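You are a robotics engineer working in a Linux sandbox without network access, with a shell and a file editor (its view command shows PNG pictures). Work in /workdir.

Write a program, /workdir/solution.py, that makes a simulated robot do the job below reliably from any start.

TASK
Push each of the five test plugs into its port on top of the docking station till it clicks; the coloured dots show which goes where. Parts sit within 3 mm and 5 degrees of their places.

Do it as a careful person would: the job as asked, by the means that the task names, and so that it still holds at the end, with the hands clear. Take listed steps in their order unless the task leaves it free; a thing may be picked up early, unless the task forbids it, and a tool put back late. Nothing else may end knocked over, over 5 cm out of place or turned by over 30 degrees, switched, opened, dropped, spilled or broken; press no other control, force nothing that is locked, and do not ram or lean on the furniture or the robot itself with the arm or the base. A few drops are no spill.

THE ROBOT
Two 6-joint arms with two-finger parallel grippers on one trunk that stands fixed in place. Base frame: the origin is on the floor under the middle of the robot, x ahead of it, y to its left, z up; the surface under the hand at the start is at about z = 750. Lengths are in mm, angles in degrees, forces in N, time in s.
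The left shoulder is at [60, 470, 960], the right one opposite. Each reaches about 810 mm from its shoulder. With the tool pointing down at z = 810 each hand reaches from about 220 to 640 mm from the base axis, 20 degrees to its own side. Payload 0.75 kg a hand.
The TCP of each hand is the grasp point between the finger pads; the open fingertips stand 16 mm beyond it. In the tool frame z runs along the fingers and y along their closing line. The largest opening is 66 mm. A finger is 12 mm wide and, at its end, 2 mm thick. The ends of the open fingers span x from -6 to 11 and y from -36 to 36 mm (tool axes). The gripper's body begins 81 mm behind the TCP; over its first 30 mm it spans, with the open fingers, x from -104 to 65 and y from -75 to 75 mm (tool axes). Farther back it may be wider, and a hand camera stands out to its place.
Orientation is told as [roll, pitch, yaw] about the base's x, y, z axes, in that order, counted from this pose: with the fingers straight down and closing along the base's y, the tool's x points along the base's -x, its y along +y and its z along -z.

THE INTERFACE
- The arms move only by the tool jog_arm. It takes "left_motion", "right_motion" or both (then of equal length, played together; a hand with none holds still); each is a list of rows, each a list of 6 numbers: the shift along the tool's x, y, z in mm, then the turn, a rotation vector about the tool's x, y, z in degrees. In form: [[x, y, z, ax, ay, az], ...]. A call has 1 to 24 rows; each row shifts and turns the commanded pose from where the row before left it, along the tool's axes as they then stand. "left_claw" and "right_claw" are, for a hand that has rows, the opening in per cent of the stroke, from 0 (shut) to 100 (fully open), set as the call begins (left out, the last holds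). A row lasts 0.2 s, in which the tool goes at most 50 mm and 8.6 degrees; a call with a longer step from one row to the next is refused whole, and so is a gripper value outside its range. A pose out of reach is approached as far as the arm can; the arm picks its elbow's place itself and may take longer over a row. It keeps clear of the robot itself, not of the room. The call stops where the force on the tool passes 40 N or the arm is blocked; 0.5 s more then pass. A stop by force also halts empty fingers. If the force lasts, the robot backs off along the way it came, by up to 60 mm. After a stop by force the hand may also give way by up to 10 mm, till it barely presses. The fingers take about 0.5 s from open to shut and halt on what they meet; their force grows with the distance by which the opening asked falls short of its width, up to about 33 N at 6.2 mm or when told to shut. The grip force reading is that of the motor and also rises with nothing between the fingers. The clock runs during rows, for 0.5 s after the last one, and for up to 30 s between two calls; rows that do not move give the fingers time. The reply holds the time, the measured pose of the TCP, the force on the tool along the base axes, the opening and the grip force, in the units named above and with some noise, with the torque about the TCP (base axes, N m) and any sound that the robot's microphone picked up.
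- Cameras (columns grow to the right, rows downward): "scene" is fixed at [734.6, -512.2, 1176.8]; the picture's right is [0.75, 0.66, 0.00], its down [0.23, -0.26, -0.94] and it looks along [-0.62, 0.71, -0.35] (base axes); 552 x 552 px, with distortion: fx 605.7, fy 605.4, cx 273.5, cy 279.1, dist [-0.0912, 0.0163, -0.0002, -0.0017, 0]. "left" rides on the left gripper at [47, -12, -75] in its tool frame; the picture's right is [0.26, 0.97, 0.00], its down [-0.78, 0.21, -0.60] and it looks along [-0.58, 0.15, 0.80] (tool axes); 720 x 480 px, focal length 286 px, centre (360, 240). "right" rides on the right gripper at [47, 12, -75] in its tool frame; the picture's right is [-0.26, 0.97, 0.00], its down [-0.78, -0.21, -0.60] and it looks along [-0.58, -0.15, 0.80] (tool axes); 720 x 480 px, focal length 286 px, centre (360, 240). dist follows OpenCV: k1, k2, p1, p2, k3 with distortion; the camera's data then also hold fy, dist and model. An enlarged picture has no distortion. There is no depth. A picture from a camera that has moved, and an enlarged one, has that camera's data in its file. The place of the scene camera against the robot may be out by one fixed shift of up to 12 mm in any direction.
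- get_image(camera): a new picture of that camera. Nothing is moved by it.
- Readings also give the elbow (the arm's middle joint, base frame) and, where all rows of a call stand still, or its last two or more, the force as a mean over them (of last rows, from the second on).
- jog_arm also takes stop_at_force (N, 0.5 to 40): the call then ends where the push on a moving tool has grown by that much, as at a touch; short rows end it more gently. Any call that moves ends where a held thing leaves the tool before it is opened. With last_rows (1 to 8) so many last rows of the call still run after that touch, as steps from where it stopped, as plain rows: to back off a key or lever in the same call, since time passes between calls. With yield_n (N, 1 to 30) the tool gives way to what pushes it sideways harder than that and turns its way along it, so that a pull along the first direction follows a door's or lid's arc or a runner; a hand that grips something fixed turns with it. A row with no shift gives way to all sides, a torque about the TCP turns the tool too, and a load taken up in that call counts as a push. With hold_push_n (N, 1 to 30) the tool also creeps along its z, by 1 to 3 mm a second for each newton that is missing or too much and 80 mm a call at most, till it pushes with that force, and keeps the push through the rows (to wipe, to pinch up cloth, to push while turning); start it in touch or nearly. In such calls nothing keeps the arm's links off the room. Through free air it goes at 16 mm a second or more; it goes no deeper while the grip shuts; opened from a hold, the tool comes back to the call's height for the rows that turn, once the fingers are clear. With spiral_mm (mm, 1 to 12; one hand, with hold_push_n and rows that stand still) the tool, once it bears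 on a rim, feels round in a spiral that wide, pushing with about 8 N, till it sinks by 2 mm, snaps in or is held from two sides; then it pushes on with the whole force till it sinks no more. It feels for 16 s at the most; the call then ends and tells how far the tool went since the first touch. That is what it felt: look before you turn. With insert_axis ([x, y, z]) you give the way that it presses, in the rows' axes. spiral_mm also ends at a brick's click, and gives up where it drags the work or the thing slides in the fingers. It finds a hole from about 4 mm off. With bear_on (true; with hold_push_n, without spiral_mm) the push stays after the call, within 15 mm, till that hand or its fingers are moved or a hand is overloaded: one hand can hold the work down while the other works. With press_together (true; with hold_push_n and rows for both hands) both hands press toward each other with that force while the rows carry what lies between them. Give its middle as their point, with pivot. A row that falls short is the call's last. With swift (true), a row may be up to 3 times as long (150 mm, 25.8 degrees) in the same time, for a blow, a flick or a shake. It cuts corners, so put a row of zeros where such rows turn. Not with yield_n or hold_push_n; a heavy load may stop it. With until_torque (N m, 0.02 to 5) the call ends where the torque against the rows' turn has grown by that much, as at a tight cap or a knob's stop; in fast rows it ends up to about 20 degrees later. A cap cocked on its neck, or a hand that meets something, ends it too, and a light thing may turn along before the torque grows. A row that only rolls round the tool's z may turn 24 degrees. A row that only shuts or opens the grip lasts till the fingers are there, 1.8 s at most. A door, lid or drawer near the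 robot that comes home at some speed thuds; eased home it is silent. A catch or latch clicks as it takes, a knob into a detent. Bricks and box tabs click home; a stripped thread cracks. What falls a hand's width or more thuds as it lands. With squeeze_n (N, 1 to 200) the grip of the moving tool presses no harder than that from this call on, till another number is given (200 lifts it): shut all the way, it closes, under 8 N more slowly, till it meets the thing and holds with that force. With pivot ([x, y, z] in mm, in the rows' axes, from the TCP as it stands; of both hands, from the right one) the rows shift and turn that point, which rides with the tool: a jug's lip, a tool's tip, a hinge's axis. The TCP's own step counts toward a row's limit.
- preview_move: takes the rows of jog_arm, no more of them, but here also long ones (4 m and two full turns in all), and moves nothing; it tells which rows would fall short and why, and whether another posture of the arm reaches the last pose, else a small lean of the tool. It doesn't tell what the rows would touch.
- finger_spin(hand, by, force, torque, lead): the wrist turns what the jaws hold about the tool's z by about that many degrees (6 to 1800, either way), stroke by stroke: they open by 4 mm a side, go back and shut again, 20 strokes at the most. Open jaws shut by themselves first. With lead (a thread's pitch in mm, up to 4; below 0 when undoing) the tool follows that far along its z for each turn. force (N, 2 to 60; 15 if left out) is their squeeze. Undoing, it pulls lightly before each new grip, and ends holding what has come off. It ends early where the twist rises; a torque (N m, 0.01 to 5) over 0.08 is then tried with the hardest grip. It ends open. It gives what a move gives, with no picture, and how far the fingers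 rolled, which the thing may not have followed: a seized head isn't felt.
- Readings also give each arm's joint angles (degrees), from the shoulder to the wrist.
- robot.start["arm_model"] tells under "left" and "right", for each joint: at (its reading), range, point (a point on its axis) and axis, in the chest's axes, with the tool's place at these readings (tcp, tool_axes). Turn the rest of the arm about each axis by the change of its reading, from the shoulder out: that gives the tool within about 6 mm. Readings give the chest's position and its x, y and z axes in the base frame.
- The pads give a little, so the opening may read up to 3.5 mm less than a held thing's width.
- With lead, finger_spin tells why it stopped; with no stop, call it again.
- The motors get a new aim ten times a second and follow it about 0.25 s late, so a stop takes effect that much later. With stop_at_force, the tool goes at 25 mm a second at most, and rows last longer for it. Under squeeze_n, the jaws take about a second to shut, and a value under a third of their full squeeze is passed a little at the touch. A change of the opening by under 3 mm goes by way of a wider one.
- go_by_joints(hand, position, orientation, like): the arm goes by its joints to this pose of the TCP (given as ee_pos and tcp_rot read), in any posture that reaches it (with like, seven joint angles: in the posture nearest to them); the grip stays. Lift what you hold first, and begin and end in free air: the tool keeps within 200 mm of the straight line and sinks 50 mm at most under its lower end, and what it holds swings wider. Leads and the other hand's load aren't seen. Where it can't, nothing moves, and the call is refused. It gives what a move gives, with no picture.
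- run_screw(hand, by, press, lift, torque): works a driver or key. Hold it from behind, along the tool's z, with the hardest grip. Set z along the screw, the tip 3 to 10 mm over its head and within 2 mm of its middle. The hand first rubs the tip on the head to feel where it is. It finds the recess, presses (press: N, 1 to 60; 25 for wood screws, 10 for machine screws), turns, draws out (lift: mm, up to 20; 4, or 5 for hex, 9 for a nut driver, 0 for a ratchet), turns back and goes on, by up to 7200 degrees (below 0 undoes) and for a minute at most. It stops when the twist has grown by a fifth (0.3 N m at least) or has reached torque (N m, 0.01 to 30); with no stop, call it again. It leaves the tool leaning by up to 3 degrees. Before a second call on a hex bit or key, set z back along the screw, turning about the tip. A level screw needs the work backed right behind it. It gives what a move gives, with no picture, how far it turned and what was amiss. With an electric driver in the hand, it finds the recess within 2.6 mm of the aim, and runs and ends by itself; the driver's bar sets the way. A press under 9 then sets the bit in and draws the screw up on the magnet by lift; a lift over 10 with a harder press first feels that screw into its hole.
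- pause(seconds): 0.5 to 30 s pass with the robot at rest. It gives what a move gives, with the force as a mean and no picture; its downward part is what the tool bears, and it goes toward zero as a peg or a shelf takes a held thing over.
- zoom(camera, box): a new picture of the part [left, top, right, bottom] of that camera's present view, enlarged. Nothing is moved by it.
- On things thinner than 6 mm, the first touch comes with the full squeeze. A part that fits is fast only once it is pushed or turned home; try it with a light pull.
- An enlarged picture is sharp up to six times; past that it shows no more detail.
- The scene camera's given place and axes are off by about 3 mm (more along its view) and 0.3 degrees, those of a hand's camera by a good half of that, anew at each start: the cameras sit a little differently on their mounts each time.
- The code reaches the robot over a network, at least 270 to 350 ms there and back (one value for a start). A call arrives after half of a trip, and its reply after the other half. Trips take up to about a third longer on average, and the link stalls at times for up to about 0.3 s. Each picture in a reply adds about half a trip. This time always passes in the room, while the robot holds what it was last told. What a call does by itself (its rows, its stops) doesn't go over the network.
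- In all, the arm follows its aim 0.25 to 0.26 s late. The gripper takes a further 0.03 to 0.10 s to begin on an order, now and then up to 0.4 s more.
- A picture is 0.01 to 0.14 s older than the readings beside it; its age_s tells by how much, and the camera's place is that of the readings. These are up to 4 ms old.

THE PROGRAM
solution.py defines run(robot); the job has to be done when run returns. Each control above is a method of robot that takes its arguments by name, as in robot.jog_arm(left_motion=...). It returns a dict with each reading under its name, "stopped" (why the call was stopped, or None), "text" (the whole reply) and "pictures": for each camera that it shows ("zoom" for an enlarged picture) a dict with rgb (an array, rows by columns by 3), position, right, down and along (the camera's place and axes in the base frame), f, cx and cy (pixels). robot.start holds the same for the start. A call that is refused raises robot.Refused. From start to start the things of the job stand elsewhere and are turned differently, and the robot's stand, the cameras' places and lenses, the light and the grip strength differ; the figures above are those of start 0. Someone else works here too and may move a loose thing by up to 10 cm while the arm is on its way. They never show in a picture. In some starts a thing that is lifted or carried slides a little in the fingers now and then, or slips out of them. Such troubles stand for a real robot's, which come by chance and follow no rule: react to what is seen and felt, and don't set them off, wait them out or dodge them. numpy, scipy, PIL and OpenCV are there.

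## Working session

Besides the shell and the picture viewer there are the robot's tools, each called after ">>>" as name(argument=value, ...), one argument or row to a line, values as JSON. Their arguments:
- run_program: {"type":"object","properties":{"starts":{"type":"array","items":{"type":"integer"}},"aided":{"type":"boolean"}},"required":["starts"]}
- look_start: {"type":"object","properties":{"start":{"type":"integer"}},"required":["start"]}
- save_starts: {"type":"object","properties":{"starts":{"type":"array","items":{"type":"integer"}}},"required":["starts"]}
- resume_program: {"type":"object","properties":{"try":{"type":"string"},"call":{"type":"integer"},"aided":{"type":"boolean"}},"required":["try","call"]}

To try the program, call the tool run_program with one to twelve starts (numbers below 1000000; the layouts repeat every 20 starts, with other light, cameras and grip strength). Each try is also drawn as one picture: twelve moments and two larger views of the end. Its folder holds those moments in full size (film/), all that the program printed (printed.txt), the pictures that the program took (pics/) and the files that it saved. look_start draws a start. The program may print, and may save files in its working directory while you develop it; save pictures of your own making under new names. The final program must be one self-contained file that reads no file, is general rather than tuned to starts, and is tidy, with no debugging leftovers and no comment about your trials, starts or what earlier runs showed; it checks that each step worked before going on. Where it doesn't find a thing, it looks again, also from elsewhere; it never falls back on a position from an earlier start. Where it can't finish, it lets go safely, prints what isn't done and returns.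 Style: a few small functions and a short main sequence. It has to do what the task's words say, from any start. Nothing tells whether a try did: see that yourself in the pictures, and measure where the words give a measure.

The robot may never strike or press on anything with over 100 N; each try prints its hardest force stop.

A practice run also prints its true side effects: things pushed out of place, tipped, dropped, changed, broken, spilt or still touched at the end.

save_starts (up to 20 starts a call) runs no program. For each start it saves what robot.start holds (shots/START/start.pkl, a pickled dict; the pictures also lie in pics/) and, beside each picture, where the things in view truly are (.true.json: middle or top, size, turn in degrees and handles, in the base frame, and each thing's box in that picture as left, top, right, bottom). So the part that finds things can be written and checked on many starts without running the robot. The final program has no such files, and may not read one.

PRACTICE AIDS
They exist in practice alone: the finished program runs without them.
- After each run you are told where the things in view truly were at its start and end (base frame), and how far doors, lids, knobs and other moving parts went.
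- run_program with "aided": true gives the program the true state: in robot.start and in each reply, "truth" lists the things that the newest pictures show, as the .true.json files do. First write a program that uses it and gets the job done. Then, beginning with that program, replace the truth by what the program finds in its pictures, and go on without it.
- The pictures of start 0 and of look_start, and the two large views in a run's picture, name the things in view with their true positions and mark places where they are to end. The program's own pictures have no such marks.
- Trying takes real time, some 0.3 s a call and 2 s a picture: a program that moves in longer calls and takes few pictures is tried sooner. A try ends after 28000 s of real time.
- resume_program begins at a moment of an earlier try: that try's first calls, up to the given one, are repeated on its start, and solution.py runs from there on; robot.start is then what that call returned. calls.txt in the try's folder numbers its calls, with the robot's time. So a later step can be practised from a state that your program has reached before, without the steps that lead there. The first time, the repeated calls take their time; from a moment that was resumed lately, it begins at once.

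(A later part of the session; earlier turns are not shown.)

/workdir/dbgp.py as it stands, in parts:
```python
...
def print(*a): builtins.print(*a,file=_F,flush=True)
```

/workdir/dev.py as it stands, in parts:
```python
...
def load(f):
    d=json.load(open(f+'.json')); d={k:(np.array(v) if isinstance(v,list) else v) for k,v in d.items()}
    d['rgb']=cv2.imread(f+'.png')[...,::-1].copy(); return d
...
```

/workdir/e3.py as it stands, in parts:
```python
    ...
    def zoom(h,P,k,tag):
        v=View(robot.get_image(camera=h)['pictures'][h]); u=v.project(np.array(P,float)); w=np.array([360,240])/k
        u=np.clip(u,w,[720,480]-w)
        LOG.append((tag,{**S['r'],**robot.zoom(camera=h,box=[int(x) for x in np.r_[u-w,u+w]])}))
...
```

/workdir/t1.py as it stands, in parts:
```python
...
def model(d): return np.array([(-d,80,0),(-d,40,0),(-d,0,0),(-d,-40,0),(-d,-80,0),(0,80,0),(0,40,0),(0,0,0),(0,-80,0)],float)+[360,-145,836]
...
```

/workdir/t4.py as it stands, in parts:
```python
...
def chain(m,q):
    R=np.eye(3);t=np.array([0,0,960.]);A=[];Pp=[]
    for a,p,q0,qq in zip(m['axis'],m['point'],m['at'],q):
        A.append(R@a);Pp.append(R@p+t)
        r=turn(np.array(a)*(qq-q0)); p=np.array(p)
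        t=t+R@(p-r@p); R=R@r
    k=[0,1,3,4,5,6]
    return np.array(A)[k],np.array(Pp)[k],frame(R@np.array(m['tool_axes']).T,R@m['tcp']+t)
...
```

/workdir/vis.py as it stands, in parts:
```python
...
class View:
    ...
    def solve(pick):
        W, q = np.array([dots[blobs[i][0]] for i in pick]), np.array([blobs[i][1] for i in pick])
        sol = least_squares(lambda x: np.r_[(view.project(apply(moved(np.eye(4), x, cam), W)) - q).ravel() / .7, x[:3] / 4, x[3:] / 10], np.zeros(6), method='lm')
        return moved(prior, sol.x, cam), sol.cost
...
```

View /workdir/v/m.jpg

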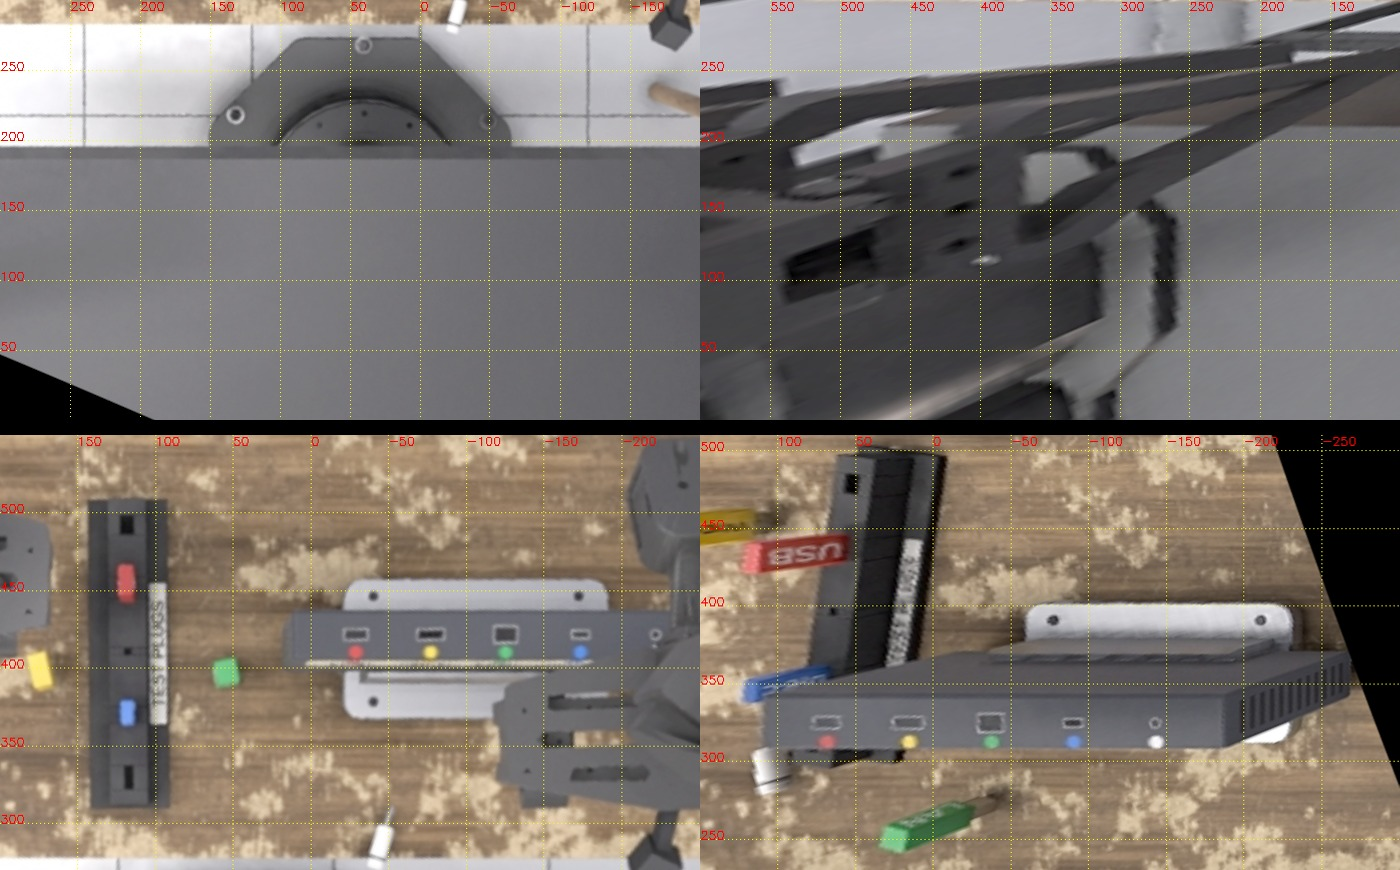

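```bash
mkdir -p /workdir/src; cd /workdir/src; cat > p1_base.py <<'E'
"""Pushes the five test plugs into their ports on the docking station.

Lengths are in mm, angles in degrees, poses are 4 x 4 matrices. The arms are calibrated against
the dock, and each plug is measured on the table, in the fingers and above its port.
"""
import itertools
from collections import namedtuple

import cv2
import numpy as np
from scipy.ndimage import gaussian_filter1d, map_coordinates
from scipy.optimize import least_squares
from scipy.spatial.transform import Rotation

TABLE_Z = 750.0
DOCK_HEIGHT = 86.0
UP = np.array([0.0, 0.0, 1.0])
DOWN = np.diag([-1.0, 1.0, -1.0])

# A plug's frame: origin where the tip leaves the body, z towards its back, x along its wide side.
# The dock's frame: origin in the middle of its top, y along the row of ports, z up.
Kind = namedtuple("Kind", "body tip port_y rim hue")
KINDS = {
    "green": Kind((15.0, 14.0, 28.0), (11.7, 8.0, 15.0), 0.0, (5.0, 6.97), (135, 32)),
    "yellow": Kind((21.0, 12.0, 28.0), (14.0, 4.5, 9.0), 45.0, (3.2, 8.13), (51, 12)),
    "blue": Kind((14.0, 8.0, 27.0), (8.3, 2.5, 7.0), -45.0, (2.2, 5.23), (218, 18)),
    "red": Kind((18.0, 9.0, 31.0), (12.0, 4.5, 12.0), 90.0, (3.2, 7.11), (0, 17)),
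    "white": Kind((11.0, 11.0, 28.0), (3.5, 3.5, 14.0), -90.0, (2.63, 2.63), None),
}


class Failed(Exception):
    """A step did not work out."""


# ---------------------------------------------------------------- geometry

inv = np.linalg.inv
norm = np.linalg.norm


def unit(v):
    return v / np.maximum(norm(v, axis=-1, keepdims=True), 1e-9)


def turn(vector):
    return Rotation.from_rotvec(np.array(vector, float), degrees=True).as_matrix()


def rotvec(R):
    return Rotation.from_matrix(R[:3, :3]).as_rotvec(degrees=True)


def frame(R=np.eye(3), p=(0, 0, 0)):
    T = np.eye(4)
    T[:3, :3], T[:3, 3] = R, p
    return T


def shift(x=0.0, y=0.0, z=0.0):
    return frame(p=(x, y, z))


def spin(x=0.0, y=0.0, z=0.0):
    return frame(turn([x, y, z]))


def apply(T, points):
    return np.asarray(points, float) @ T[:3, :3].T + T[:3, 3]


def nudged(T, step):
    """T turned about its own origin by step[:3] and shifted by step[3:], in the outer axes."""
    return frame(turn(step[:3]) @ T[:3, :3], T[:3, 3] + step[3:])


def gap(A, B):
    """The step that nudges B onto A."""
    return np.r_[rotvec(A[:3, :3] @ B[:3, :3].T), A[:3, 3] - B[:3, 3]]


def circle(count):
    a = np.linspace(0, 2 * np.pi, count, endpoint=False)
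    return np.c_[np.cos(a), np.sin(a), 0 * a]

E
cat > p2_see.py <<'E'

# ---------------------------------------------------------------- pictures

class View:
    """A picture with the pose of its camera."""

    def __init__(self, picture, pose):
        self.rgb = np.asarray(picture["rgb"])
        self.f = picture["f"]
        self.centre = np.array([picture["cx"], picture["cy"]]) - 0.5
        self.pose, self.eye = pose, pose[:3, 3]
        smooth = cv2.GaussianBlur(self.rgb.astype(np.float32) / 255, (0, 0), 0.7)
        self.hsv = cv2.cvtColor(smooth, cv2.COLOR_RGB2HSV)

    def project(self, points):
        c = (points - self.eye) @ self.pose[:3, :3]
        return c[..., :2] / np.maximum(c[..., 2:], 1.0) * self.f + self.centre

    def ray(self, uv):
        d = (np.asarray(uv, float) - self.centre) / self.f
        return np.concatenate([d, np.ones(d.shape[:-1] + (1,))], -1) @ self.pose[:3, :3].T

    def at_height(self, uv, z):
        d = self.ray(uv)
        return self.eye + d * (z - self.eye[2]) / np.minimum(d[..., 2:], -1e-3)

    def inside(self, uv, margin=4):
        return ((uv > margin) & (uv < np.array(self.rgb.shape[1::-1]) - 1 - margin)).all(-1)

    def across(self, points, normals):
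        """For edges in the planes through the eye with these normals: their pixels, their normals
        in the picture and the pixels per mm across them."""
        n = normals @ self.pose[:3, :2]
        depth = np.maximum((points - self.eye) @ self.pose[:3, 2], 1.0)
        return self.project(points), unit(n), self.f / depth / np.maximum(norm(n, axis=1), 0.1)


def camera_pose(picture):
    axes = np.array([picture["right"], picture["down"], picture["along"]]).T
    return frame(Rotation.from_matrix(axes).as_matrix(), picture["position"])


def profiles(image, uv, normals, reach):
    """Samples the image every half pixel along the normals."""
    s = np.arange(-2 * reach - 5, 2 * reach + 5, 0.5)
    at = uv[:, None] + s[:, None] * normals[:, None]
    return s, map_coordinates(image, [at[..., 1], at[..., 0]], output=float, order=1, mode="nearest")


def peaks(response, s, reach, gate=1.0):
    """The place and the height of the best peak near the middle of each profile."""
    rows = np.arange(len(response))
    i = (response * gate * np.exp(-0.5 * (s / reach) ** 2)).argmax(1)
    height = (response * gate)[rows, i]
    for _ in range(3):
        i = np.clip(i, 2, len(s) - 3)
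        i = i + np.stack([response[rows, i + k] for k in (-1, 0, 1)]).argmax(0) - 1
    a, b, c = (response[rows, i + k] for k in (-1, 0, 1))
    place = s[i] + 0.5 * np.clip(0.5 * (a - c) / np.minimum(a - 2 * b + c, -1e-9), -1, 1)
    return place, height * (abs(place) < 2 * reach)


# Edge points of a model, found in a picture: each lies `miss` mm off along its normal, and a
# pixel there is 1 / scale mm. Blur makes bright edges (`swell`) seem to stand further out.
Edges = namedtuple("Edges", "points normals miss scale swell")


def fit_pose(measure, pose, prior, spread, reaches, noise=0.35):
    """Moves the pose until the edges that measure(pose, reach) finds lie on the model. `spread`
    is how far it may stray from the prior, about and along the prior's own axes.
    Returns the pose, the number of edge points that fit and their information matrix."""
    stiff = np.kron(np.eye(2), prior[:3, :3].T) / np.array(spread, float)[:, None]
    stiff = np.block([[stiff.T @ stiff, np.zeros((6, 1))], [np.zeros(6), 1 / 0.3 ** 2]])
    for reach in reaches:
        e = measure(pose, reach)
        if len(e.miss) < 12:
            return pose, 0, stiff[:6, :6]
        J = np.c_[np.radians(np.cross(e.points - pose[:3, 3], e.normals)), e.normals]
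        J = np.c_[J * e.scale[:, None], e.swell]
        step, astray = np.zeros(7), np.r_[gap(pose, prior), 0]
        for width in np.geomspace(max(reach * np.median(e.scale), 1), 2 * noise, 8):
            left = e.miss * e.scale - J @ step
            weight = 0.25 / noise ** 2 / (1 + (left / width) ** 2) ** 2
            info = J.T @ (J * weight[:, None]) + stiff
            step = np.linalg.solve(info, J.T @ (weight * e.miss * e.scale) - stiff @ astray)
        pose = nudged(pose, step[:6])
    return pose, int((abs(left) < 2.5 * noise).sum()), inv(inv(info)[:6, :6])


def colour_mask(view, name, least):
    h, s, v = view.hsv.transpose(2, 0, 1)
    if name == "white":
        return (s < 0.2) & (v > 0.35)
    hue, width = KINDS[name].hue
    return (abs((h - hue + 180) % 360 - 180) < width) & (s > least) & (v > 0.12)


def blobs(mask, least):
    """The outlines of the patches of a mask."""
    found = cv2.findContours(mask.astype(np.uint8), cv2.RETR_LIST, cv2.CHAIN_APPROX_NONE)[0]
    return [c[:, 0].astype(np.float32) for c in found if cv2.contourArea(c, True) < -least]


# ---------------------------------------------------------------- the dock

DOT_X, DOT_RADIUS, RIM_Z = -10.57, 3.58, 0.4
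LABEL_X, LABEL_Z = -15.0, (-6.5, -33.5)


def dock_marks():
    """Rows of point, outward normal, face normal, and 1 for a thin line or 0 for an edge."""
    marks = []
    for name, kind in KINDS.items():
        (hx, hy), y = kind.rim, kind.port_y
        for n in circle(20):
            marks.append([*(n * DOT_RADIUS + [DOT_X, y, 0]), *n, *UP, 0])
            if name == "white":
                marks.append([*(n * hx + [0, y, RIM_Z]), *n, *UP, 1])
        for s in (-1, 1) if name != "white" else ():
            marks += [[s * hx, y + t, RIM_Z, s, 0, 0, *UP, 1] for t in np.linspace(1.2 - hy, hy - 1.2, 9)]
            marks += [[t, y + s * hy, RIM_Z, 0, s, 0, *UP, 1] for t in np.linspace(1.2 - hx, hx - 1.2, 4)]
    for y, (z, s) in itertools.product(np.arange(-110, 111, 10), zip(LABEL_Z, (1, -1))):
        marks.append([LABEL_X, y, z, 0, 0, s, -1, 0, 0, 0])
    return np.array(marks, float)


DOCK_MARKS = dock_marks()


def dock_edges(view, dock, reach):
    points = apply(dock, DOCK_MARKS[:, :3])
    out, face = (DOCK_MARKS[:, k:k + 3] @ dock[:3, :3].T for k in (3, 6))
    sight = unit(points - view.eye)
    normals = unit(np.cross(np.cross(out, face), sight))
    normals *= np.sign((normals * out).sum(1))[:, None]
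    uv, n, scale = view.across(points, normals)
    seen = view.inside(uv) & ((sight * face).sum(1) < -0.17)
    size = np.median(scale[seen]) if seen.any() else 1.0
    reach, line, blur = max(reach * size, 1.2), DOCK_MARKS[:, 9] > 0, max(1.4, 0.5 * size)
    s, grey = profiles(view.rgb.max(2), uv, n, reach)
    ridge = -gaussian_filter1d(grey, blur, order=2) * blur ** 2 * 3
    edge = -gaussian_filter1d(grey, 1.6, order=1) * 1.6
    place, height = peaks(np.where(line[:, None], ridge, edge), s, reach)
    seen &= height > 0.15 * (np.percentile(grey, 25, axis=1) + 15)
    return Edges(points[seen], normals[seen], (place / scale)[seen], scale[seen], ~line[seen])


def dot_spots(view, z):
    """Round patches of the dots' size and colours, as (name, place at height z)."""
    value = view.hsv[..., 2]
    bright = value > 0.7 * cv2.dilate(value, np.ones((7, 7)))
    spots = []
    for name in KINDS:
        for outline in blobs(colour_mask(view, name, 0.3) & bright, 3):
            flat = view.at_height(outline, z)
            middle, sides, _ = cv2.minAreaRect(flat[:, :2].astype(np.float32))
            if 3.5 < min(sides) and max(sides) < 11:
                spots.append((name, np.r_[middle, z]))
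    return spots


def dock_guesses(view, expected, slack):
    """Level poses of the dock that put several dots on patches of their colours, best first."""
    spots = dot_spots(view, expected[2, 3])
    guesses = {}
    for (a, p), (b, q) in itertools.combinations(spots, 2):
        if a == b or not 0.8 < norm(p - q) / abs(KINDS[a].port_y - KINDS[b].port_y) < 1.25:
            continue
        pitch = (p - q) / (KINDS[a].port_y - KINDS[b].port_y)
        middle = p - pitch * KINDS[a].port_y
        hits = [i for i, (c, r) in enumerate(spots) if norm(middle + pitch * KINDS[c].port_y - r) < 5]
        y = unit(pitch)
        pose = frame(np.c_[np.cross(y, UP), y, UP], middle) @ shift(x=-DOT_X)
        if norm(gap(pose, expected)) < slack:
            guesses[tuple(hits)] = pose
    best = sorted(guesses, key=len, reverse=True)[:5]
    return [(guesses[hits], [spots[i] for i in hits]) for hits in best]


def fit_dock(view, pose, spread, reaches):
    return fit_pose(lambda T, reach: dock_edges(view, T, reach), pose, pose, spread, reaches)


def find_dock(view, expected, slack):
    """The dock's pose as this picture shows it and its information matrix, or None."""
    fits = [fit_dock(view, expected, (2, 2, 2, 5, 5, 5), (3, 2, 1, 0.5, 0.4))]
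    for pose, spots in dock_guesses(view, expected, slack):
        dots = np.array([[DOT_X, KINDS[name].port_y, 0] for name, _ in spots])
        uv = view.project(np.array([p for _, p in spots]))
        step = least_squares(lambda x: np.r_[(view.project(apply(nudged(pose, x), dots)) - uv).ravel(),
                                             x[:3] / 3, x[3:] / 10], np.zeros(6)).x
        fits.append(fit_dock(view, nudged(pose, step), (4, 4, 4, 10, 10, 10), (1.5, 1, 0.6, 0.4)))
    pose, count, info = max(fits, key=lambda fit: fit[1])
    return (pose, info) if count >= 60 else None

E
cat > p3_arm.py <<'E'

# ---------------------------------------------------------------- the arms

JOINTS = [0, 1, 3, 4, 5, 6]
STICTION = np.array([0.17, 0.85, 0.28, 0.13, 0.16, 0.13])
STROKE = 66.0


class Chain:
    """The kinematics of one arm: three joints that place the wrist and three that turn it."""

    def __init__(self, model, chest):
        self.axes = unit(np.array(model["axis"])[JOINTS]) @ chest[:3, :3].T
        self.points = apply(chest, np.array(model["point"])[JOINTS])
        tool_axes = Rotation.from_matrix(np.array(model["tool_axes"]).T).as_matrix()
        self.tool = chest @ frame(tool_axes, model["tcp"])
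        self.limits = np.array(model["range"])[JOINTS]
        self.axes, self.points, self.tool = self.links(-np.array(model["at"])[JOINTS])
        self.shoulder, elbow, wrist = self.points[[1, 2, 4]]
        self.upper, self.fore = norm(elbow - self.shoulder), norm(wrist - elbow)
        self.wrist = apply(inv(self.tool), wrist)
        self.zero = self.arm_angles(self.links([0, 0, 90, 0, 0, 0])[1][4]) + [0, 0, 90]
        roll, pitch = self.axes[3:5]
        self.basis = Rotation.from_matrix(np.c_[roll, pitch, np.cross(roll, pitch)]).as_matrix()

    def links(self, q):
        T, axes, points = np.eye(4), [], []
        for axis, point, R in zip(self.axes, self.points, turn(self.axes * np.array(q)[:, None])):
            axes.append(T[:3, :3] @ axis)
            points.append(apply(T, point))
            T = T @ frame(R, point - R @ point)
        return np.array(axes), np.array(points), T @ self.tool

    def forward(self, q):
        return self.links(q)[2]

    def stretch(self, pose):
        """How far the wrist is from the shoulder."""
        return norm(apply(pose, self.wrist) - self.shoulder)

    def arm_angles(self, wrist):
        d, a, b = wrist - self.shoulder, self.upper, self.fore
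        r = norm(d)
        lift, bend = np.arccos(np.clip([(a * a + r * r - b * b) / (2 * a * r),
                                        (a * a + b * b - r * r) / (2 * a * b)], -1, 1))
        return np.degrees([np.arctan2(d[1], d[0]), np.arcsin(d[2] / r) + lift, bend])

    def inverse(self, pose):
        q = (self.arm_angles(apply(pose, self.wrist)) - self.zero) * [self.axes[0, 2], -1, -1]
        R = turn(self.axes[:3] * q[:, None])
        rest = (R[0] @ R[1] @ R[2]).T @ pose[:3, :3] @ self.tool[:3, :3].T
        return np.r_[q, Rotation.from_matrix(self.basis.T @ rest @ self.basis).as_euler("XYX", degrees=True)]


class Hand:
    """One arm with its gripper and camera. Its poses are the calibrated ones."""

    def __init__(self, robot, name):
        start = robot.start
        self.robot, self.name = robot, name
        self.side = 1 if name == "left" else -1
        self.chain = Chain(start["arm_model"][name], frame(np.array(start["chest axes"]).T, start["chest position"]))
        self.mount = inv(self.read_pose(start)) @ camera_pose(start["pictures"][name])
        self.errors = np.zeros(9)           # of the six joint readings and of the camera's place
        self.lead = np.zeros(6)             # how far the motors' aims are ahead of the joints
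        self.q = self.chain.inverse(self.read_pose(start))
        self.width = start[name + "_width"]
        self.sounds = ""

    def read_pose(self, reply):
        R = Rotation.from_euler("xyz", reply[self.name + "_tcp_rot"], degrees=True).as_matrix()
        return frame(R @ DOWN, reply[self.name + "_ee_pos"])

    @property
    def pose(self):
        return self.chain.forward(self.q + self.errors[:6])

    def camera(self, q, errors):
        return self.chain.forward(q + errors[:6]) @ shift(*errors[6:]) @ self.mount

    def joints_for(self, pose):
        return self.chain.inverse(pose) - self.errors[:6]

    def look(self, at=None, span=None):
        """A picture; if a point is given, enlarged to show `span` mm around it."""
        if at is None:
            picture = self.robot.get_image(camera=self.name)["pictures"][self.name]
        else:
            picture = self.robot.zoom(camera=self.name, box=self.zoom_box(at, span))["pictures"]["zoom"]
        q = self.chain.inverse(camera_pose(picture) @ inv(self.mount))
        self.lead, self.q = self.lead - (q - self.q), q
        view = View(picture, self.camera(q, self.errors))
        keep(self, view, picture)  #D
        return view

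    def zoom_box(self, point, span):
        whole = self.robot.start["pictures"][self.name]
        size = np.array(np.shape(whole["rgb"])[1::-1])
        c = apply(inv(self.camera(self.q, self.errors)), point)
        half = size / 2 * np.clip(span * whole["f"] / max(c[2], 1.0) / size[1], 1 / 6, 0.9)
        middle = np.clip(c[:2] / max(c[2], 1.0) * whole["f"] + [whole["cx"], whole["cy"]], half, size - half)
        return [int(round(x)) for x in np.r_[middle - half, middle + half]]

    def jog(self, rows, **options):
        reply = self.robot.jog_arm(**{self.name + "_motion": rows}, **options)
        self.q = self.chain.inverse(self.read_pose(reply))
        self.width, self.force = reply[self.name + "_width"], np.array(reply[self.name + "_force"])
        self.sounds += " ".join(line for line in reply["text"].splitlines() if "sound" in line or "click" in line)
        note(self, reply, len(rows), options)  #D
        return reply

    def follow(self, path, **options):
        """Runs through joint angles, a row each, aiming ahead by what friction holds back.
        Returns why it was stopped, if it was."""
        aims, last = [self.q + self.lead], self.q
        for q in path:
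            moving = abs(q - last) > 0.02
            self.lead = np.where(moving, np.sign(q - last) * STICTION, self.lead)
            last = np.where(moving, q, last)
            aims.append(q + self.lead)
        for first in range(0, len(path), 24):
            poses, before = [self.chain.forward(q) for q in aims[first:first + 25]], self.q
            steps = [inv(a) @ b for a, b in zip(poses, poses[1:])]
            stopped = self.jog([np.r_[D[:3, 3], rotvec(D)].tolist() for D in steps], **options)["stopped"]
            if stopped:
                self.lead = np.zeros(6)
                return stopped
        slid = (abs(self.q - before) > 0.25) & (np.sign(self.q - before) == np.sign(self.lead))
        self.lead = np.where(slid, self.lead, np.clip(aims[-1] - self.q, -STICTION, STICTION))
        return None

    def line(self, goal, pace=8.0, **options):
        """Moves straight, `pace` mm a row."""
        here = self.pose
        step = gap(goal, here)
        count = int(max(norm(step[3:]) / pace, norm(step[:3]) / 4)) + 1
        path = [self.joints_for(nudged(here, step * t)) for t in np.arange(1, count + 1) / count]
        return self.follow(path, **options)

    def swing(self, goal, **options):
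        """Moves by the joints to a far pose, gently at both ends."""
        q = self.joints_for(goal)
        count = int((abs(q - self.q) / [2.2, 2.6, 3, 4, 4, 4.4]).max()) + 2
        while True:
            ease = (1 - np.cos(np.pi * np.arange(count + 1) / count)) / 2
            path = [self.q + (q - self.q) * t for t in ease]
            poses = [self.chain.forward(p) for p in path]
            steps = np.array([gap(a, b) for a, b in zip(poses, poses[1:])])
            if norm(steps[:, :3], axis=1).max() < 7 and norm(steps[:, 3:], axis=1).max() < 36:
                return self.follow(path[1:], **options)
            count += 1

    def settle(self, goal, point=(0, 0, 16), within=1.0, tries=4):
        """Corrects the pose until this point of the tool is where the goal has it."""
        for _ in range(tries):
            miss = apply(goal, point) - apply(self.pose, point)
            trace('   miss', miss, gap(goal, self.pose)[:3])  #D
            if norm(miss * [1, 1, 0.6]) < within and norm(gap(goal, self.pose)[:3]) < 1.2:
                return True
            self.line(goal)
        return False

    def grip(self, opening, wait=3, **options):
        claw = {self.name + "_claw": float(np.clip(100 * opening / STROKE, 0, 100))}
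        self.jog([[0.0] * 6] * wait, **claw, **options)


def calibrate(hands, sightings, dock):
    """Fits the hands' errors and the dock's place to all sightings of the dock; returns the dock."""
    def unpack(x):
        return {hand: x[9 * i:9 * i + 9] for i, hand in enumerate(hands)}, nudged(dock, np.r_[0, 0, x[-4:]])

    def misfit(x):
        errors, place = unpack(x)
        seen = [weight @ gap(hand.camera(q, errors[hand]) @ in_camera, place) for hand, q, in_camera, weight in sightings]
        usual = [e / [0.8, 1, 2, 2.5, 2.5, 3.5, 1.2, 1.2, 1.2] for e in errors.values()]
        return np.concatenate(seen + usual + [[(place[2, 3] - TABLE_Z - DOCK_HEIGHT) / 1.0]])

    start = np.concatenate([hand.errors for hand in hands] + [np.zeros(4)])
    fit = least_squares(misfit, start, loss="soft_l1", f_scale=2.5)
    errors, dock = unpack(fit.x)
    for hand in hands:
        hand.errors = errors[hand]
    trace('calibrated', [h.errors for h in hands], dock[:3, 3], rotvec(dock), 'cost', fit.cost, len(sightings))  #D
    return dock


def sighting(hand, view, pose, info):
    """What calibrate needs of one fit of the dock, allowing for the arm's unmodelled play."""
    spread = inv(info) + np.diag(np.square([0.2, 0.2, 0.2, 0.7, 0.7, 0.7]))
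    return hand, hand.q, inv(view.pose) @ pose, np.linalg.cholesky(inv(spread)).T

E
cat > p4_plan.py <<'E'

# ---------------------------------------------------------------- planning

PLATFORM = (shift(-118, 0, 540), np.array([300.0, 700.0, 300.0]))
TABLE = (shift(500, 0, TABLE_Z - 500), np.array([2000.0, 2000.0, 500.0]))
MAX_STRETCH = 599.0
HOVER = 30.0
Plan = namedtuple("Plan", "cost hand grasp opening target")


def shell(low, high, pitch):
    """Points on the faces of a box."""
    axes = [np.linspace(a, b, int((b - a) / pitch) + 2) for a, b in zip(low, high)]
    grid = np.stack(np.meshgrid(*axes), -1).reshape(-1, 3)
    return grid[((grid == low) | (grid == high)).any(1)]


def finger_points():
    """One finger, with y counted from its pad."""
    z = np.array([16, 12, 8, 4, 0, -6, -12, -20, -28, -36, -44, -52, -60, -70, -80.0])
    back, front, thick = (np.interp(-z, [-16, 0, 20, 40, 55, 80], values) for values in (
        [-5.5, -10, -17, -23, -27, -20], [5.5, 11, 18, 25, 30, 20], [2, 7, 16, 25, 27, 27]))
    return np.vstack([shell([a, 0, h], [b, t, h], 7)[:, :] for h, a, b, t in zip(z, back, front, thick)])


FINGER = np.unique(finger_points(), axis=0)
BODY = np.vstack([shell([-35, -77, -112], [35, 77, -80], 14), shell([35, -22, -95], [68, 22, -68], 11),
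                  shell([-114, -32, -152], [-58, 32, -103], 14), shell([-38, -35, -240], [38, 35, -112], 22)])


def distance(points, boxes):
    """From the nearest point to the nearest box; below zero inside."""
    least = np.inf
    for pose, half in boxes:
        d = abs((points - pose[:3, 3]) @ pose[:3, :3]) - half
        least = min(least, (norm(np.maximum(d, 0), axis=1) + np.minimum(d.max(1), 0)).min())
    return least


def room(tool, opening, boxes):
    """The clearance of the fingers from everything but the table, and that of the gripper's body."""
    finger = FINGER + [0, opening / 2, 0]
    fingers = apply(tool, np.vstack([finger, finger * [1, -1, 1]]))
    return distance(fingers, boxes), distance(apply(tool, BODY), boxes + [TABLE])


def plug_box(name, pose):
    (w, t, length), tip = KINDS[name].body, KINDS[name].tip[2]
    return pose @ shift(z=(length - tip) / 2), np.array([w, t, length + tip]) / 2


def dock_boxes(dock):
    return [(dock @ shift(z=-43), np.array([15, 125, 43.0])), (dock @ shift(z=-84), np.array([45, 85, 2.0])),
            (dock @ shift(z=-68), np.array([21, 76, 18.0]))]


def rack_boxes(rack):
    return [(rack @ shift(z=3), np.array([100, 26, 3.0])), (rack @ shift(z=11), np.array([97, 12, 11.0]))]


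def port_pose(dock, name):
    """Where the plug is when it is home."""
    return dock @ shift(y=KINDS[name].port_y) @ spin(z=90)


def lying(pose):
    return pose[2, 2] < 0.7


def strain(hand, tool, opening, boxes):
    """How awkward it is to work at this pose of the tool; infinite if it cannot be done."""
    stretch = max(hand.chain.stretch(tool), hand.chain.stretch(shift(z=HOVER) @ tool) - 2)
    if stretch > MAX_STRETCH:
        return np.inf
    q = hand.joints_for(tool)
    if (q < hand.chain.limits[:, 0] + 9).any() or (q > hand.chain.limits[:, 1] - 7).any() or q[4] < 14 or abs(q[3]) > 115:
        return np.inf
    fingers, body = room(tool, opening, boxes)
    if fingers < 0.5 or body < 7:
        return np.inf
    return (max(stretch - 570, 0) / 12) ** 2 + max(7 - fingers, 0) ** 2 / 5 + max(25 - body, 0) ** 2 / 60 + max(28 - q[4], 0) / 4


def grasps(name, pose, leans):
    """Poses of the tool in the plug's frame, with the width held. The tool leans about its closing
    line, and towards its camera if the lean is positive."""
    w, t, length = KINDS[name].body
    sides = np.arange(0, 360, 90.0 if name != "white" else 30.0)
    if name == "white" and lying(pose):
        sides = np.degrees(np.arctan2(pose[2, 1], pose[2, 0])) + np.array([0.0])
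    for side, lean in itertools.product(sides, leans):
        about = spin(z=side)
        if abs((pose @ about)[2, 1]) > 0.4:
            continue
        width, depth = (w, t) if side % 180 and name != "white" else (t, w)
        R = (about @ spin(y=lean))[:3, :3] @ DOWN
        R = (about @ spin(z=180) @ spin(y=-lean))[:3, :3] @ DOWN
        grasp = frame(R, [0, 0, length - 10]) @ shift(z=-8)
        ends = apply(pose @ grasp, [[x, y, 16] for x in (-5.5, 5.5) for y in (-width / 2 - 5, width / 2 + 5)])
        lift = max(TABLE_Z + 1.2 - ends[:, 2].min(), 0)
        yield inv(pose) @ shift(z=lift) @ pose @ grasp, width, lean


def plan_direct(hands, name, pose, dock, boxes):
    """The easiest way to take the plug and put it into its port with one grasp, or None."""
    port, best = port_pose(dock, name), None
    for grasp, width, lean in grasps(name, pose, (-10, 0, 10, 20, 30, 38, 45, 50, 55)):
        for hand in hands:
            cost, opening = min((strain(hand, pose @ grasp, width + spare, boxes) + (20 - spare) / 4, width + spare)
                                for spare in (20, 13, 8))
            cost += (lean / 25) ** 2 + (lean < 0)
            for about in range(0, 360, 15 if name == "white" else 180) if cost < (best.cost if best else np.inf) else ():
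                target = port @ spin(z=about)
                total = cost + strain(hand, target @ grasp, width + 10, boxes)
                if total < (best.cost if best else np.inf):
                    best = Plan(total, hand, grasp, opening, target)
    return best

E
cat > dbg.py <<'E'

import pickle as _pk, time as _tm
_F = open('dbg.txt', 'w'); _PICS = []; _T = {'t': 0, 'tag': ''}
np.set_printoptions(precision=2, suppress=True, linewidth=200)
def trace(*a):
    print('%6.1f' % _T['t'], *[round(float(x), 2) if isinstance(x, (float, np.floating)) else x for x in a], file=_F, flush=True)
def keep(hand, view, picture, **more):
    n = len(_PICS); _PICS.append(n)
    _pk.dump(dict(hand=hand.name, q=hand.q, tool=hand.pose, pose=view.pose, errors=hand.errors, mount=hand.mount, width=hand.width, t=_T['t'], tag=_T['tag'], truth=_T.get('truth'),
                  picture={**{k: v for k, v in picture.items() if k != 'rgb'}, 'png': cv2.imencode('.png', picture['rgb'])[1]}), open('view%03d.pkl' % n, 'wb'))
    trace('   [view %d %s f=%d]' % (n, hand.name, view.f))
def note(hand, reply, n, options):
    _T['t'] = reply['time']
    if reply.get('truth'): _T['truth'] = reply['truth']
    extra = [l for l in reply['text'].splitlines() if not l.startswith(('time', 'left_', 'right_', 'chest', 'left joints', 'right joints'))]
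    trace('      jog', hand.name[0], n, options or '', hand.pose[:3, 3], 'F', hand.force, 'w', hand.width, reply['stopped'] or '', ' | '.join(extra))

E
cd ..; cat > t8.py <<'E'
import pickle,json,time
exec(''.join(open(f'src/{p}.py').read() for p in ('p1_base','p2_see','p3_arm','p4_plan')))
np.set_printoptions(precision=2, suppress=True, linewidth=200)
def true_pose(t):
    name=t['name'].split()[0]; k=KINDS[name]
    R=turn([0,0,t['yaw']])@turn([t['tilt'],0,0])
    return name,frame(R,t['centre'])@shift(z=-(k.body[2]-k.tip[2])/2)
class Rb: pass
def layout(s):
    r=Rb(); r.start=pickle.load(open(f'shots/{s}/start.pkl','rb'))
    th=json.load(open(f'shots/{s}/pics/000_scene.true.json'))['things']
    plugs=dict(true_pose(t) for t in th if t['name'].endswith('plug'))
    d=[t for t in th if 'dock' in t['name']][0]; dock=shift(*d['centre'][:2],836)
    k=[t for t in th if 'rack' in t['name']][0]; rack=shift(*k['centre'][:2],750)@spin(z=k['yaw'])
    return r,plugs,dock,rack
if __name__=='__main__':
  for s in range(20):
    r,plugs,dock,rack=layout(s); hands=[Hand(r,'left'),Hand(r,'right')]; out=[]; t0=time.time()
    wd=-plugs['white'][:2,2]
    for n in KINDS:
        boxes=[PLATFORM]+dock_boxes(dock)+rack_boxes(rack)+[plug_box(m,p) for m,p in plugs.items() if m!=n]
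        p=plan_direct(hands,n,plugs[n],dock,boxes)
        out.append(n[0]+(': none      ' if p is None else ': %s %3.0f %4.1f '%(p.hand.name[0],np.degrees(np.arctan2(-p.grasp[2,0],-p.grasp[2,2])),p.cost)))
        plugs[n]=port_pose(dock,n)
    print(s,*out,'%.1f'%(time.time()-t0),wd)
E
python3 t8.py
```

```text
0 g: l  38  2.6  y: r  -0  0.0  b: r  -0  0.1  r: l  20  0.6  w: none       1.8 [-0.34 -0.94]
1 g: r  10  0.2  y: r  -0  0.0  b: r  10  0.3  r: l  20  0.6  w: none       1.7 [0.89 0.45]
2 g: r  30  1.5  y: l  45  4.9  b: r  20  0.8  r: l  38  2.3  w: none       1.4 [-0.34  0.94]
3 g: l  38  2.6  y: l  50  6.2  b: r  10  0.5  r: l  20  0.6  w: none       1.4 [-0.68  0.73]
4 g: l  20  1.2  y: l  -0  0.0  b: l  30  1.7  r: l  -0  0.0  w: l  50  4.1  1.9 [-0.17 -0.98]
5 g: l  10  0.5  y: l  -0  0.0  b: l  30  1.7  r: l  -0  0.0  w: l  50  4.1  2.1 [-0.24 -0.97]
6 g: r  10  0.6  y: r -10  2.3  b: r  10  0.2  r: r  20  1.7  w: none       2.1 [-0.42 -0.91]
7 g: l  45  4.2  y: l  20  1.3  b: none       r: l  10  0.3  w: none       1.9 [ 0.96 -0.28]
8 g: r  45  4.7  y: l  20  1.3  b: none       r: l  10  0.3  w: l  50 15.1  1.6 [-0.07 -1.  ]
9 g: r  -0  0.0  y: l  30  1.4  b: r  20  0.9  r: l  20  0.6  w: none       1.8 [0.99 0.16]
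10 g: r  -0  0.0  y: l  30  1.4  b: r  10  0.3  r: l  20  0.6  w: none       2.0 [-0.44  0.9 ]
11 g: l  45  4.1  y: r  20  1.1  b: none       r: l  20  1.3  w: none       1.7 [1.   0.02]
12 g: none       y: none       b: r  10  0.2  r: r  30  2.2  w: none       1.4 [-0.9  -0.44]
13 g: r  -0  0.0  y: l  38  2.3  b: r  10  3.1  r: l  30  1.4  w: none       2.2 [-0.17  0.98]
14 g: l  38  4.1  y: r  20  0.7  b: r  -0  0.0  r: l  20  0.6  w: none       2.6 [ 0.5  -0.87]
15 g: r  -0  0.0  y: r  10  1.5  b: r  -0  0.0  r: r  10  0.2  w: none       2.6 [-0.14 -0.99]
16 g: none       y: l  30  5.7  b: none       r: l  20  1.3  w: none       1.4 [-0.99 -0.12]
17 g: r  10  1.7  y: r  -0  0.0  b: r  10  0.4  r: l  20  0.6  w: none       2.7 [0.95 0.31]
18 g: r -10  1.4  y: l  20  0.6  b: l  30  6.2  r: l  10  0.2  w: none       1.9 [-1.   -0.09]
19 g: l  20  3.9  y: l  20  1.2  b: l  30  6.2  r: l  10  0.2  w: l  55  8.0  2.3 [ 0.39 -0.92]
```

```bash
cd /workdir; cat > src/p5_cell.py <<'E'

# ---------------------------------------------------------------- the work place

TRAVEL_Z = 925.0


def viewpoint(hand, point, away, swivel=0.0, lean=0.0):
    """A pose from which the tool points at the point from `away` mm, leaning out as far as it must."""
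    d = np.asarray(point) - hand.chain.shoulder
    outward = spin(z=np.degrees(np.arctan2(d[1], d[0])))
    for lean in np.arange(lean, 65, 5):
        pose = shift(*point) @ outward @ spin(y=-lean) @ spin(z=swivel) @ frame(DOWN) @ shift(z=-away)
        if hand.chain.stretch(pose) < 585:
            break
    return pose


class Cell:
    """The two hands and what is known of the things on the table."""

    def __init__(self, robot):
        self.hands = [Hand(robot, "left"), Hand(robot, "right")]
        self.dock = self.rack = None
        self.sightings, self.plugs, self.seated = [], {}, []

    def boxes(self, but=None):
        boxes = [PLATFORM] + [plug_box(name, pose) for name, pose in self.plugs.items() if name != but]
        boxes += dock_boxes(self.dock) if self.dock is not None else []
        return boxes + (rack_boxes(self.rack) if self.rack is not None else [])

    def rise(self, hand, height=TRAVEL_Z):
        """Lifts the hand straight up, drawing it in where the arm is too short for that."""
        if hand.pose[2, 3] < height - 15:
            hand.line(self.above(hand, hand.pose, height), pace=20)

    def above(self, hand, pose, height=TRAVEL_Z):
        pose = shift(z=max(height - pose[2, 3], 0)) @ pose
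        inward = unit((hand.chain.shoulder - pose[:3, 3]) * [1, 1, 0])
        return shift(*inward * max(hand.chain.stretch(pose) - 592, 0) * 1.1) @ pose

    def park(self, hand):
        rest = shift(330, hand.side * 400, 1020) @ spin(z=-hand.side * 15) @ frame(DOWN)
        if norm(gap(rest, hand.pose)) > 40:
            self.rise(hand)
            hand.swing(rest)

    def travel(self, hand, goal):
        """Goes to the goal over the top of everything, with the other hand out of the way."""
        self.park(self.hands[hand is self.hands[0]])
        self.rise(hand)
        hand.swing(self.above(hand, goal))
        if goal[2, 3] < TRAVEL_Z:
            hand.line(goal, pace=15)

    def see_dock(self, hand, slack=45):
        """Takes a picture of the dock and improves the calibration with it."""
        expected = self.dock if self.dock is not None else shift(400, -120, TABLE_Z + DOCK_HEIGHT)
        view = hand.look()
        found = find_dock(view, expected, slack)
        trace('dock', hand.name, found and gap(found[0], expected))  #D
        if found:
            self.sightings.append(sighting(hand, view, *found))
            level = frame(turn([0, 0, rotvec(found[0])[2]]), found[0][:3, 3] * [1, 1, 0] + expected[:3, 3] * UP)
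            self.dock = calibrate(self.hands, self.sightings, level if self.dock is None else self.dock)
        return bool(found)

    def learn_dock(self):
        left, right = self.hands
        for hand, y in (right, -120), (right, -250), (right, 0), (left, 150), (left, 0):
            self.travel(hand, viewpoint(hand, [400, y, 836], 170, -hand.side * -45))
            if self.see_dock(hand, 400):
                break
        else:
            raise Failed("the docking station was not found")
        for hand in right, left:
            for y, swivel, lean in (0, 50, 0), (30, 0, 30), (-20, 80, 20):
                point = apply(self.dock, [0, y * -hand.side + 25 * (hand is left), 0])
                self.travel(hand, viewpoint(hand, point, 105, hand.side * swivel, lean))
                self.see_dock(hand)

E
cat > e4.py <<'E'
def true_pose(t):
    name=t['name'].split()[0]; k=KINDS[name]
    R=turn([0,0,t['yaw']])@turn([t['tilt'],0,0])
    return name,frame(R,t['centre'])@shift(z=-(k.body[2]-k.tip[2])/2)
def tell(name):
    trace('TRUTH',[t for t in _T['truth'] if t['name'].startswith(name)])
def run(robot):
    th=robot.start['truth']; cell=Cell(robot)
    cell.learn_dock()
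    d=[t for t in th if 'dock' in t['name']][0]; M=cell.dock@inv(shift(*d['centre'][:2],836))
    cell.plugs={n:M@p for n,p in (true_pose(t) for t in th if t['name'].endswith('plug'))}
    k=[t for t in th if 'rack' in t['name']][0]; cell.rack=M@shift(*k['centre'][:2],750)@spin(z=k['yaw'])
    for n in KINDS:
        pose=cell.plugs[n]; _T['tag']=n+' table'
        plan=plan_direct(cell.hands,n,pose,cell.dock,cell.boxes(n))
        if plan is None: continue
        h=plan.hand; o=cell.hands[h is cell.hands[0]]; G=plan.grasp; K=KINDS[n]
        trace('=====',n,h.name,plan.cost,plan.opening,G[:3,3],G[:3,2])
        h.grip(50,1)
        cell.travel(h,shift(z=HOVER)@pose@G)
        h.look(apply(pose,[0,0,8]),70)
        h.grip(plan.opening,1)
        h.line(shift(z=6)@pose@G); h.settle(shift(z=6)@pose@G); h.line(pose@G,pace=3)
        h.look(apply(pose,[0,0,8]),60)
        h.grip(0,5); tell(n)
        _T['tag']=n+' held'
        h.line(shift(z=25)@h.pose,pace=4)
        h.look(apply(h.pose@inv(G),[0,0,8]),50); tell(n)
        cell.travel(h,shift(z=K.tip[2]+12)@plan.target@G)
        h.settle(shift(z=K.tip[2]+12)@plan.target@G)
        _T['tag']=n+' over'
        h.look(); h.look(apply(h.pose@inv(G),[0,0,0]),60); tell(n)
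        P=apply(h.pose@inv(G),[0,0,5])
        for sw,away in ((0,230),):
            _T['tag']=n+' other'
            o.swing(viewpoint(o,P,away,0,60)); o.look(P,80)
        cell.park(o)
        goal=shift(z=K.tip[2]+2)@plan.target@G; tip=apply(inv(G),[0,0,-K.tip[2]])
        h.line(goal,pace=3); h.settle(goal,tip,0.4,8); _T['tag']=n+' over'
        h.look(apply(h.pose@inv(G),[0,0,0]),60); tell(n)
        axis=(-G[2,:3]).tolist()
        h.jog([[0.]*6]*2,hold_push_n=20,spiral_mm=5,insert_axis=axis); h.lead*=0
        _T['tag']=n+' in'
        h.look(apply(h.pose@inv(G),[0,0,0]),60); tell(n)
        h.grip(h.width+12,4); cell.plugs[n]=plan.target
        h.line(shift(z=30)@h.pose); h.look(apply(plan.target,[0,0,10]),70); tell(n)
E
cat src/p1_base.py dbg.py >/dev/null 2>&1; cat src/p1_base.py src/dbg.py src/p2_see.py src/p3_arm.py src/p4_plan.py src/p5_cell.py e4.py > solution.py
```

```text
(no output)
```

>>> run_program(
  starts=[5],
  aided=true,
)

```text
start 5: the program ran to its end; ended at 459 s after 223 calls; force stops 0; side effects: none; picture: runs/006_start5/film.png
truly, at the start (base frame, mm): red usb test plug middle [404.0, 142.0, 784.0], turned -1.0 degrees; yellow video test plug middle [347.0, 198.0, 768.0], turned -152.0 degrees; green network test plug middle [430.0, 292.0, 771.0], turned -30.0 degrees; blue charging test plug middle [324.0, 144.0, 783.0], turned -1.0 degrees; white audio test plug middle [381.0, 271.0, 755.0], turned 166.0 degrees; docking station middle [360.0, -45.0, 797.0], turned -90.0 degrees; test plug rack middle [364.0, 143.0, 761.0], turned -1.0 degrees; kitchen scale tare button middle [584.0, -140.0, 769.0], slid to -0.0 (shut 0.0, open 2.0); kitchen scale middle [670.0, -85.0, 759.0], turned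 -90.0 degrees; microfibre cloth middle [613.0, 188.0, 753.0]
truly, at the end (base frame, mm): green network test plug middle [360.0, -50.0, 845.0], turned 90.0 degrees; blue charging test plug middle [360.0, -94.0, 847.0], turned -90.0 degrees; white audio test plug middle [319.0, -147.0, 756.0], turned 54.0 degrees; docking station middle [360.0, -50.0, 797.0], turned -90.0 degrees; kitchen scale tare button middle [584.0, -140.0, 769.0], slid to -0.0 (shut 0.0, open 2.0); test plug rack middle [363.0, 139.0, 761.0], turned -2.0 degrees; kitchen scale middle [670.0, -85.0, 759.0], turned -90.0 degrees; microfibre cloth middle [613.0, 188.0, 753.0]
truly, parts that move: kitchen scale tare button slides from 0 (shut) to 2 (open) mm: -0 at the start, -0 to -0 on the way, -0 at the end; fume fan switch slides from 0 (shut) to 12 (open) mm: 0 at the start, 0 to 0 on the way, 0 at the end; fume fan rotor turns from 0 (shut) to 360 (open) degrees: -0 at the start, -0 to -0 on the way, -0 at the end
```

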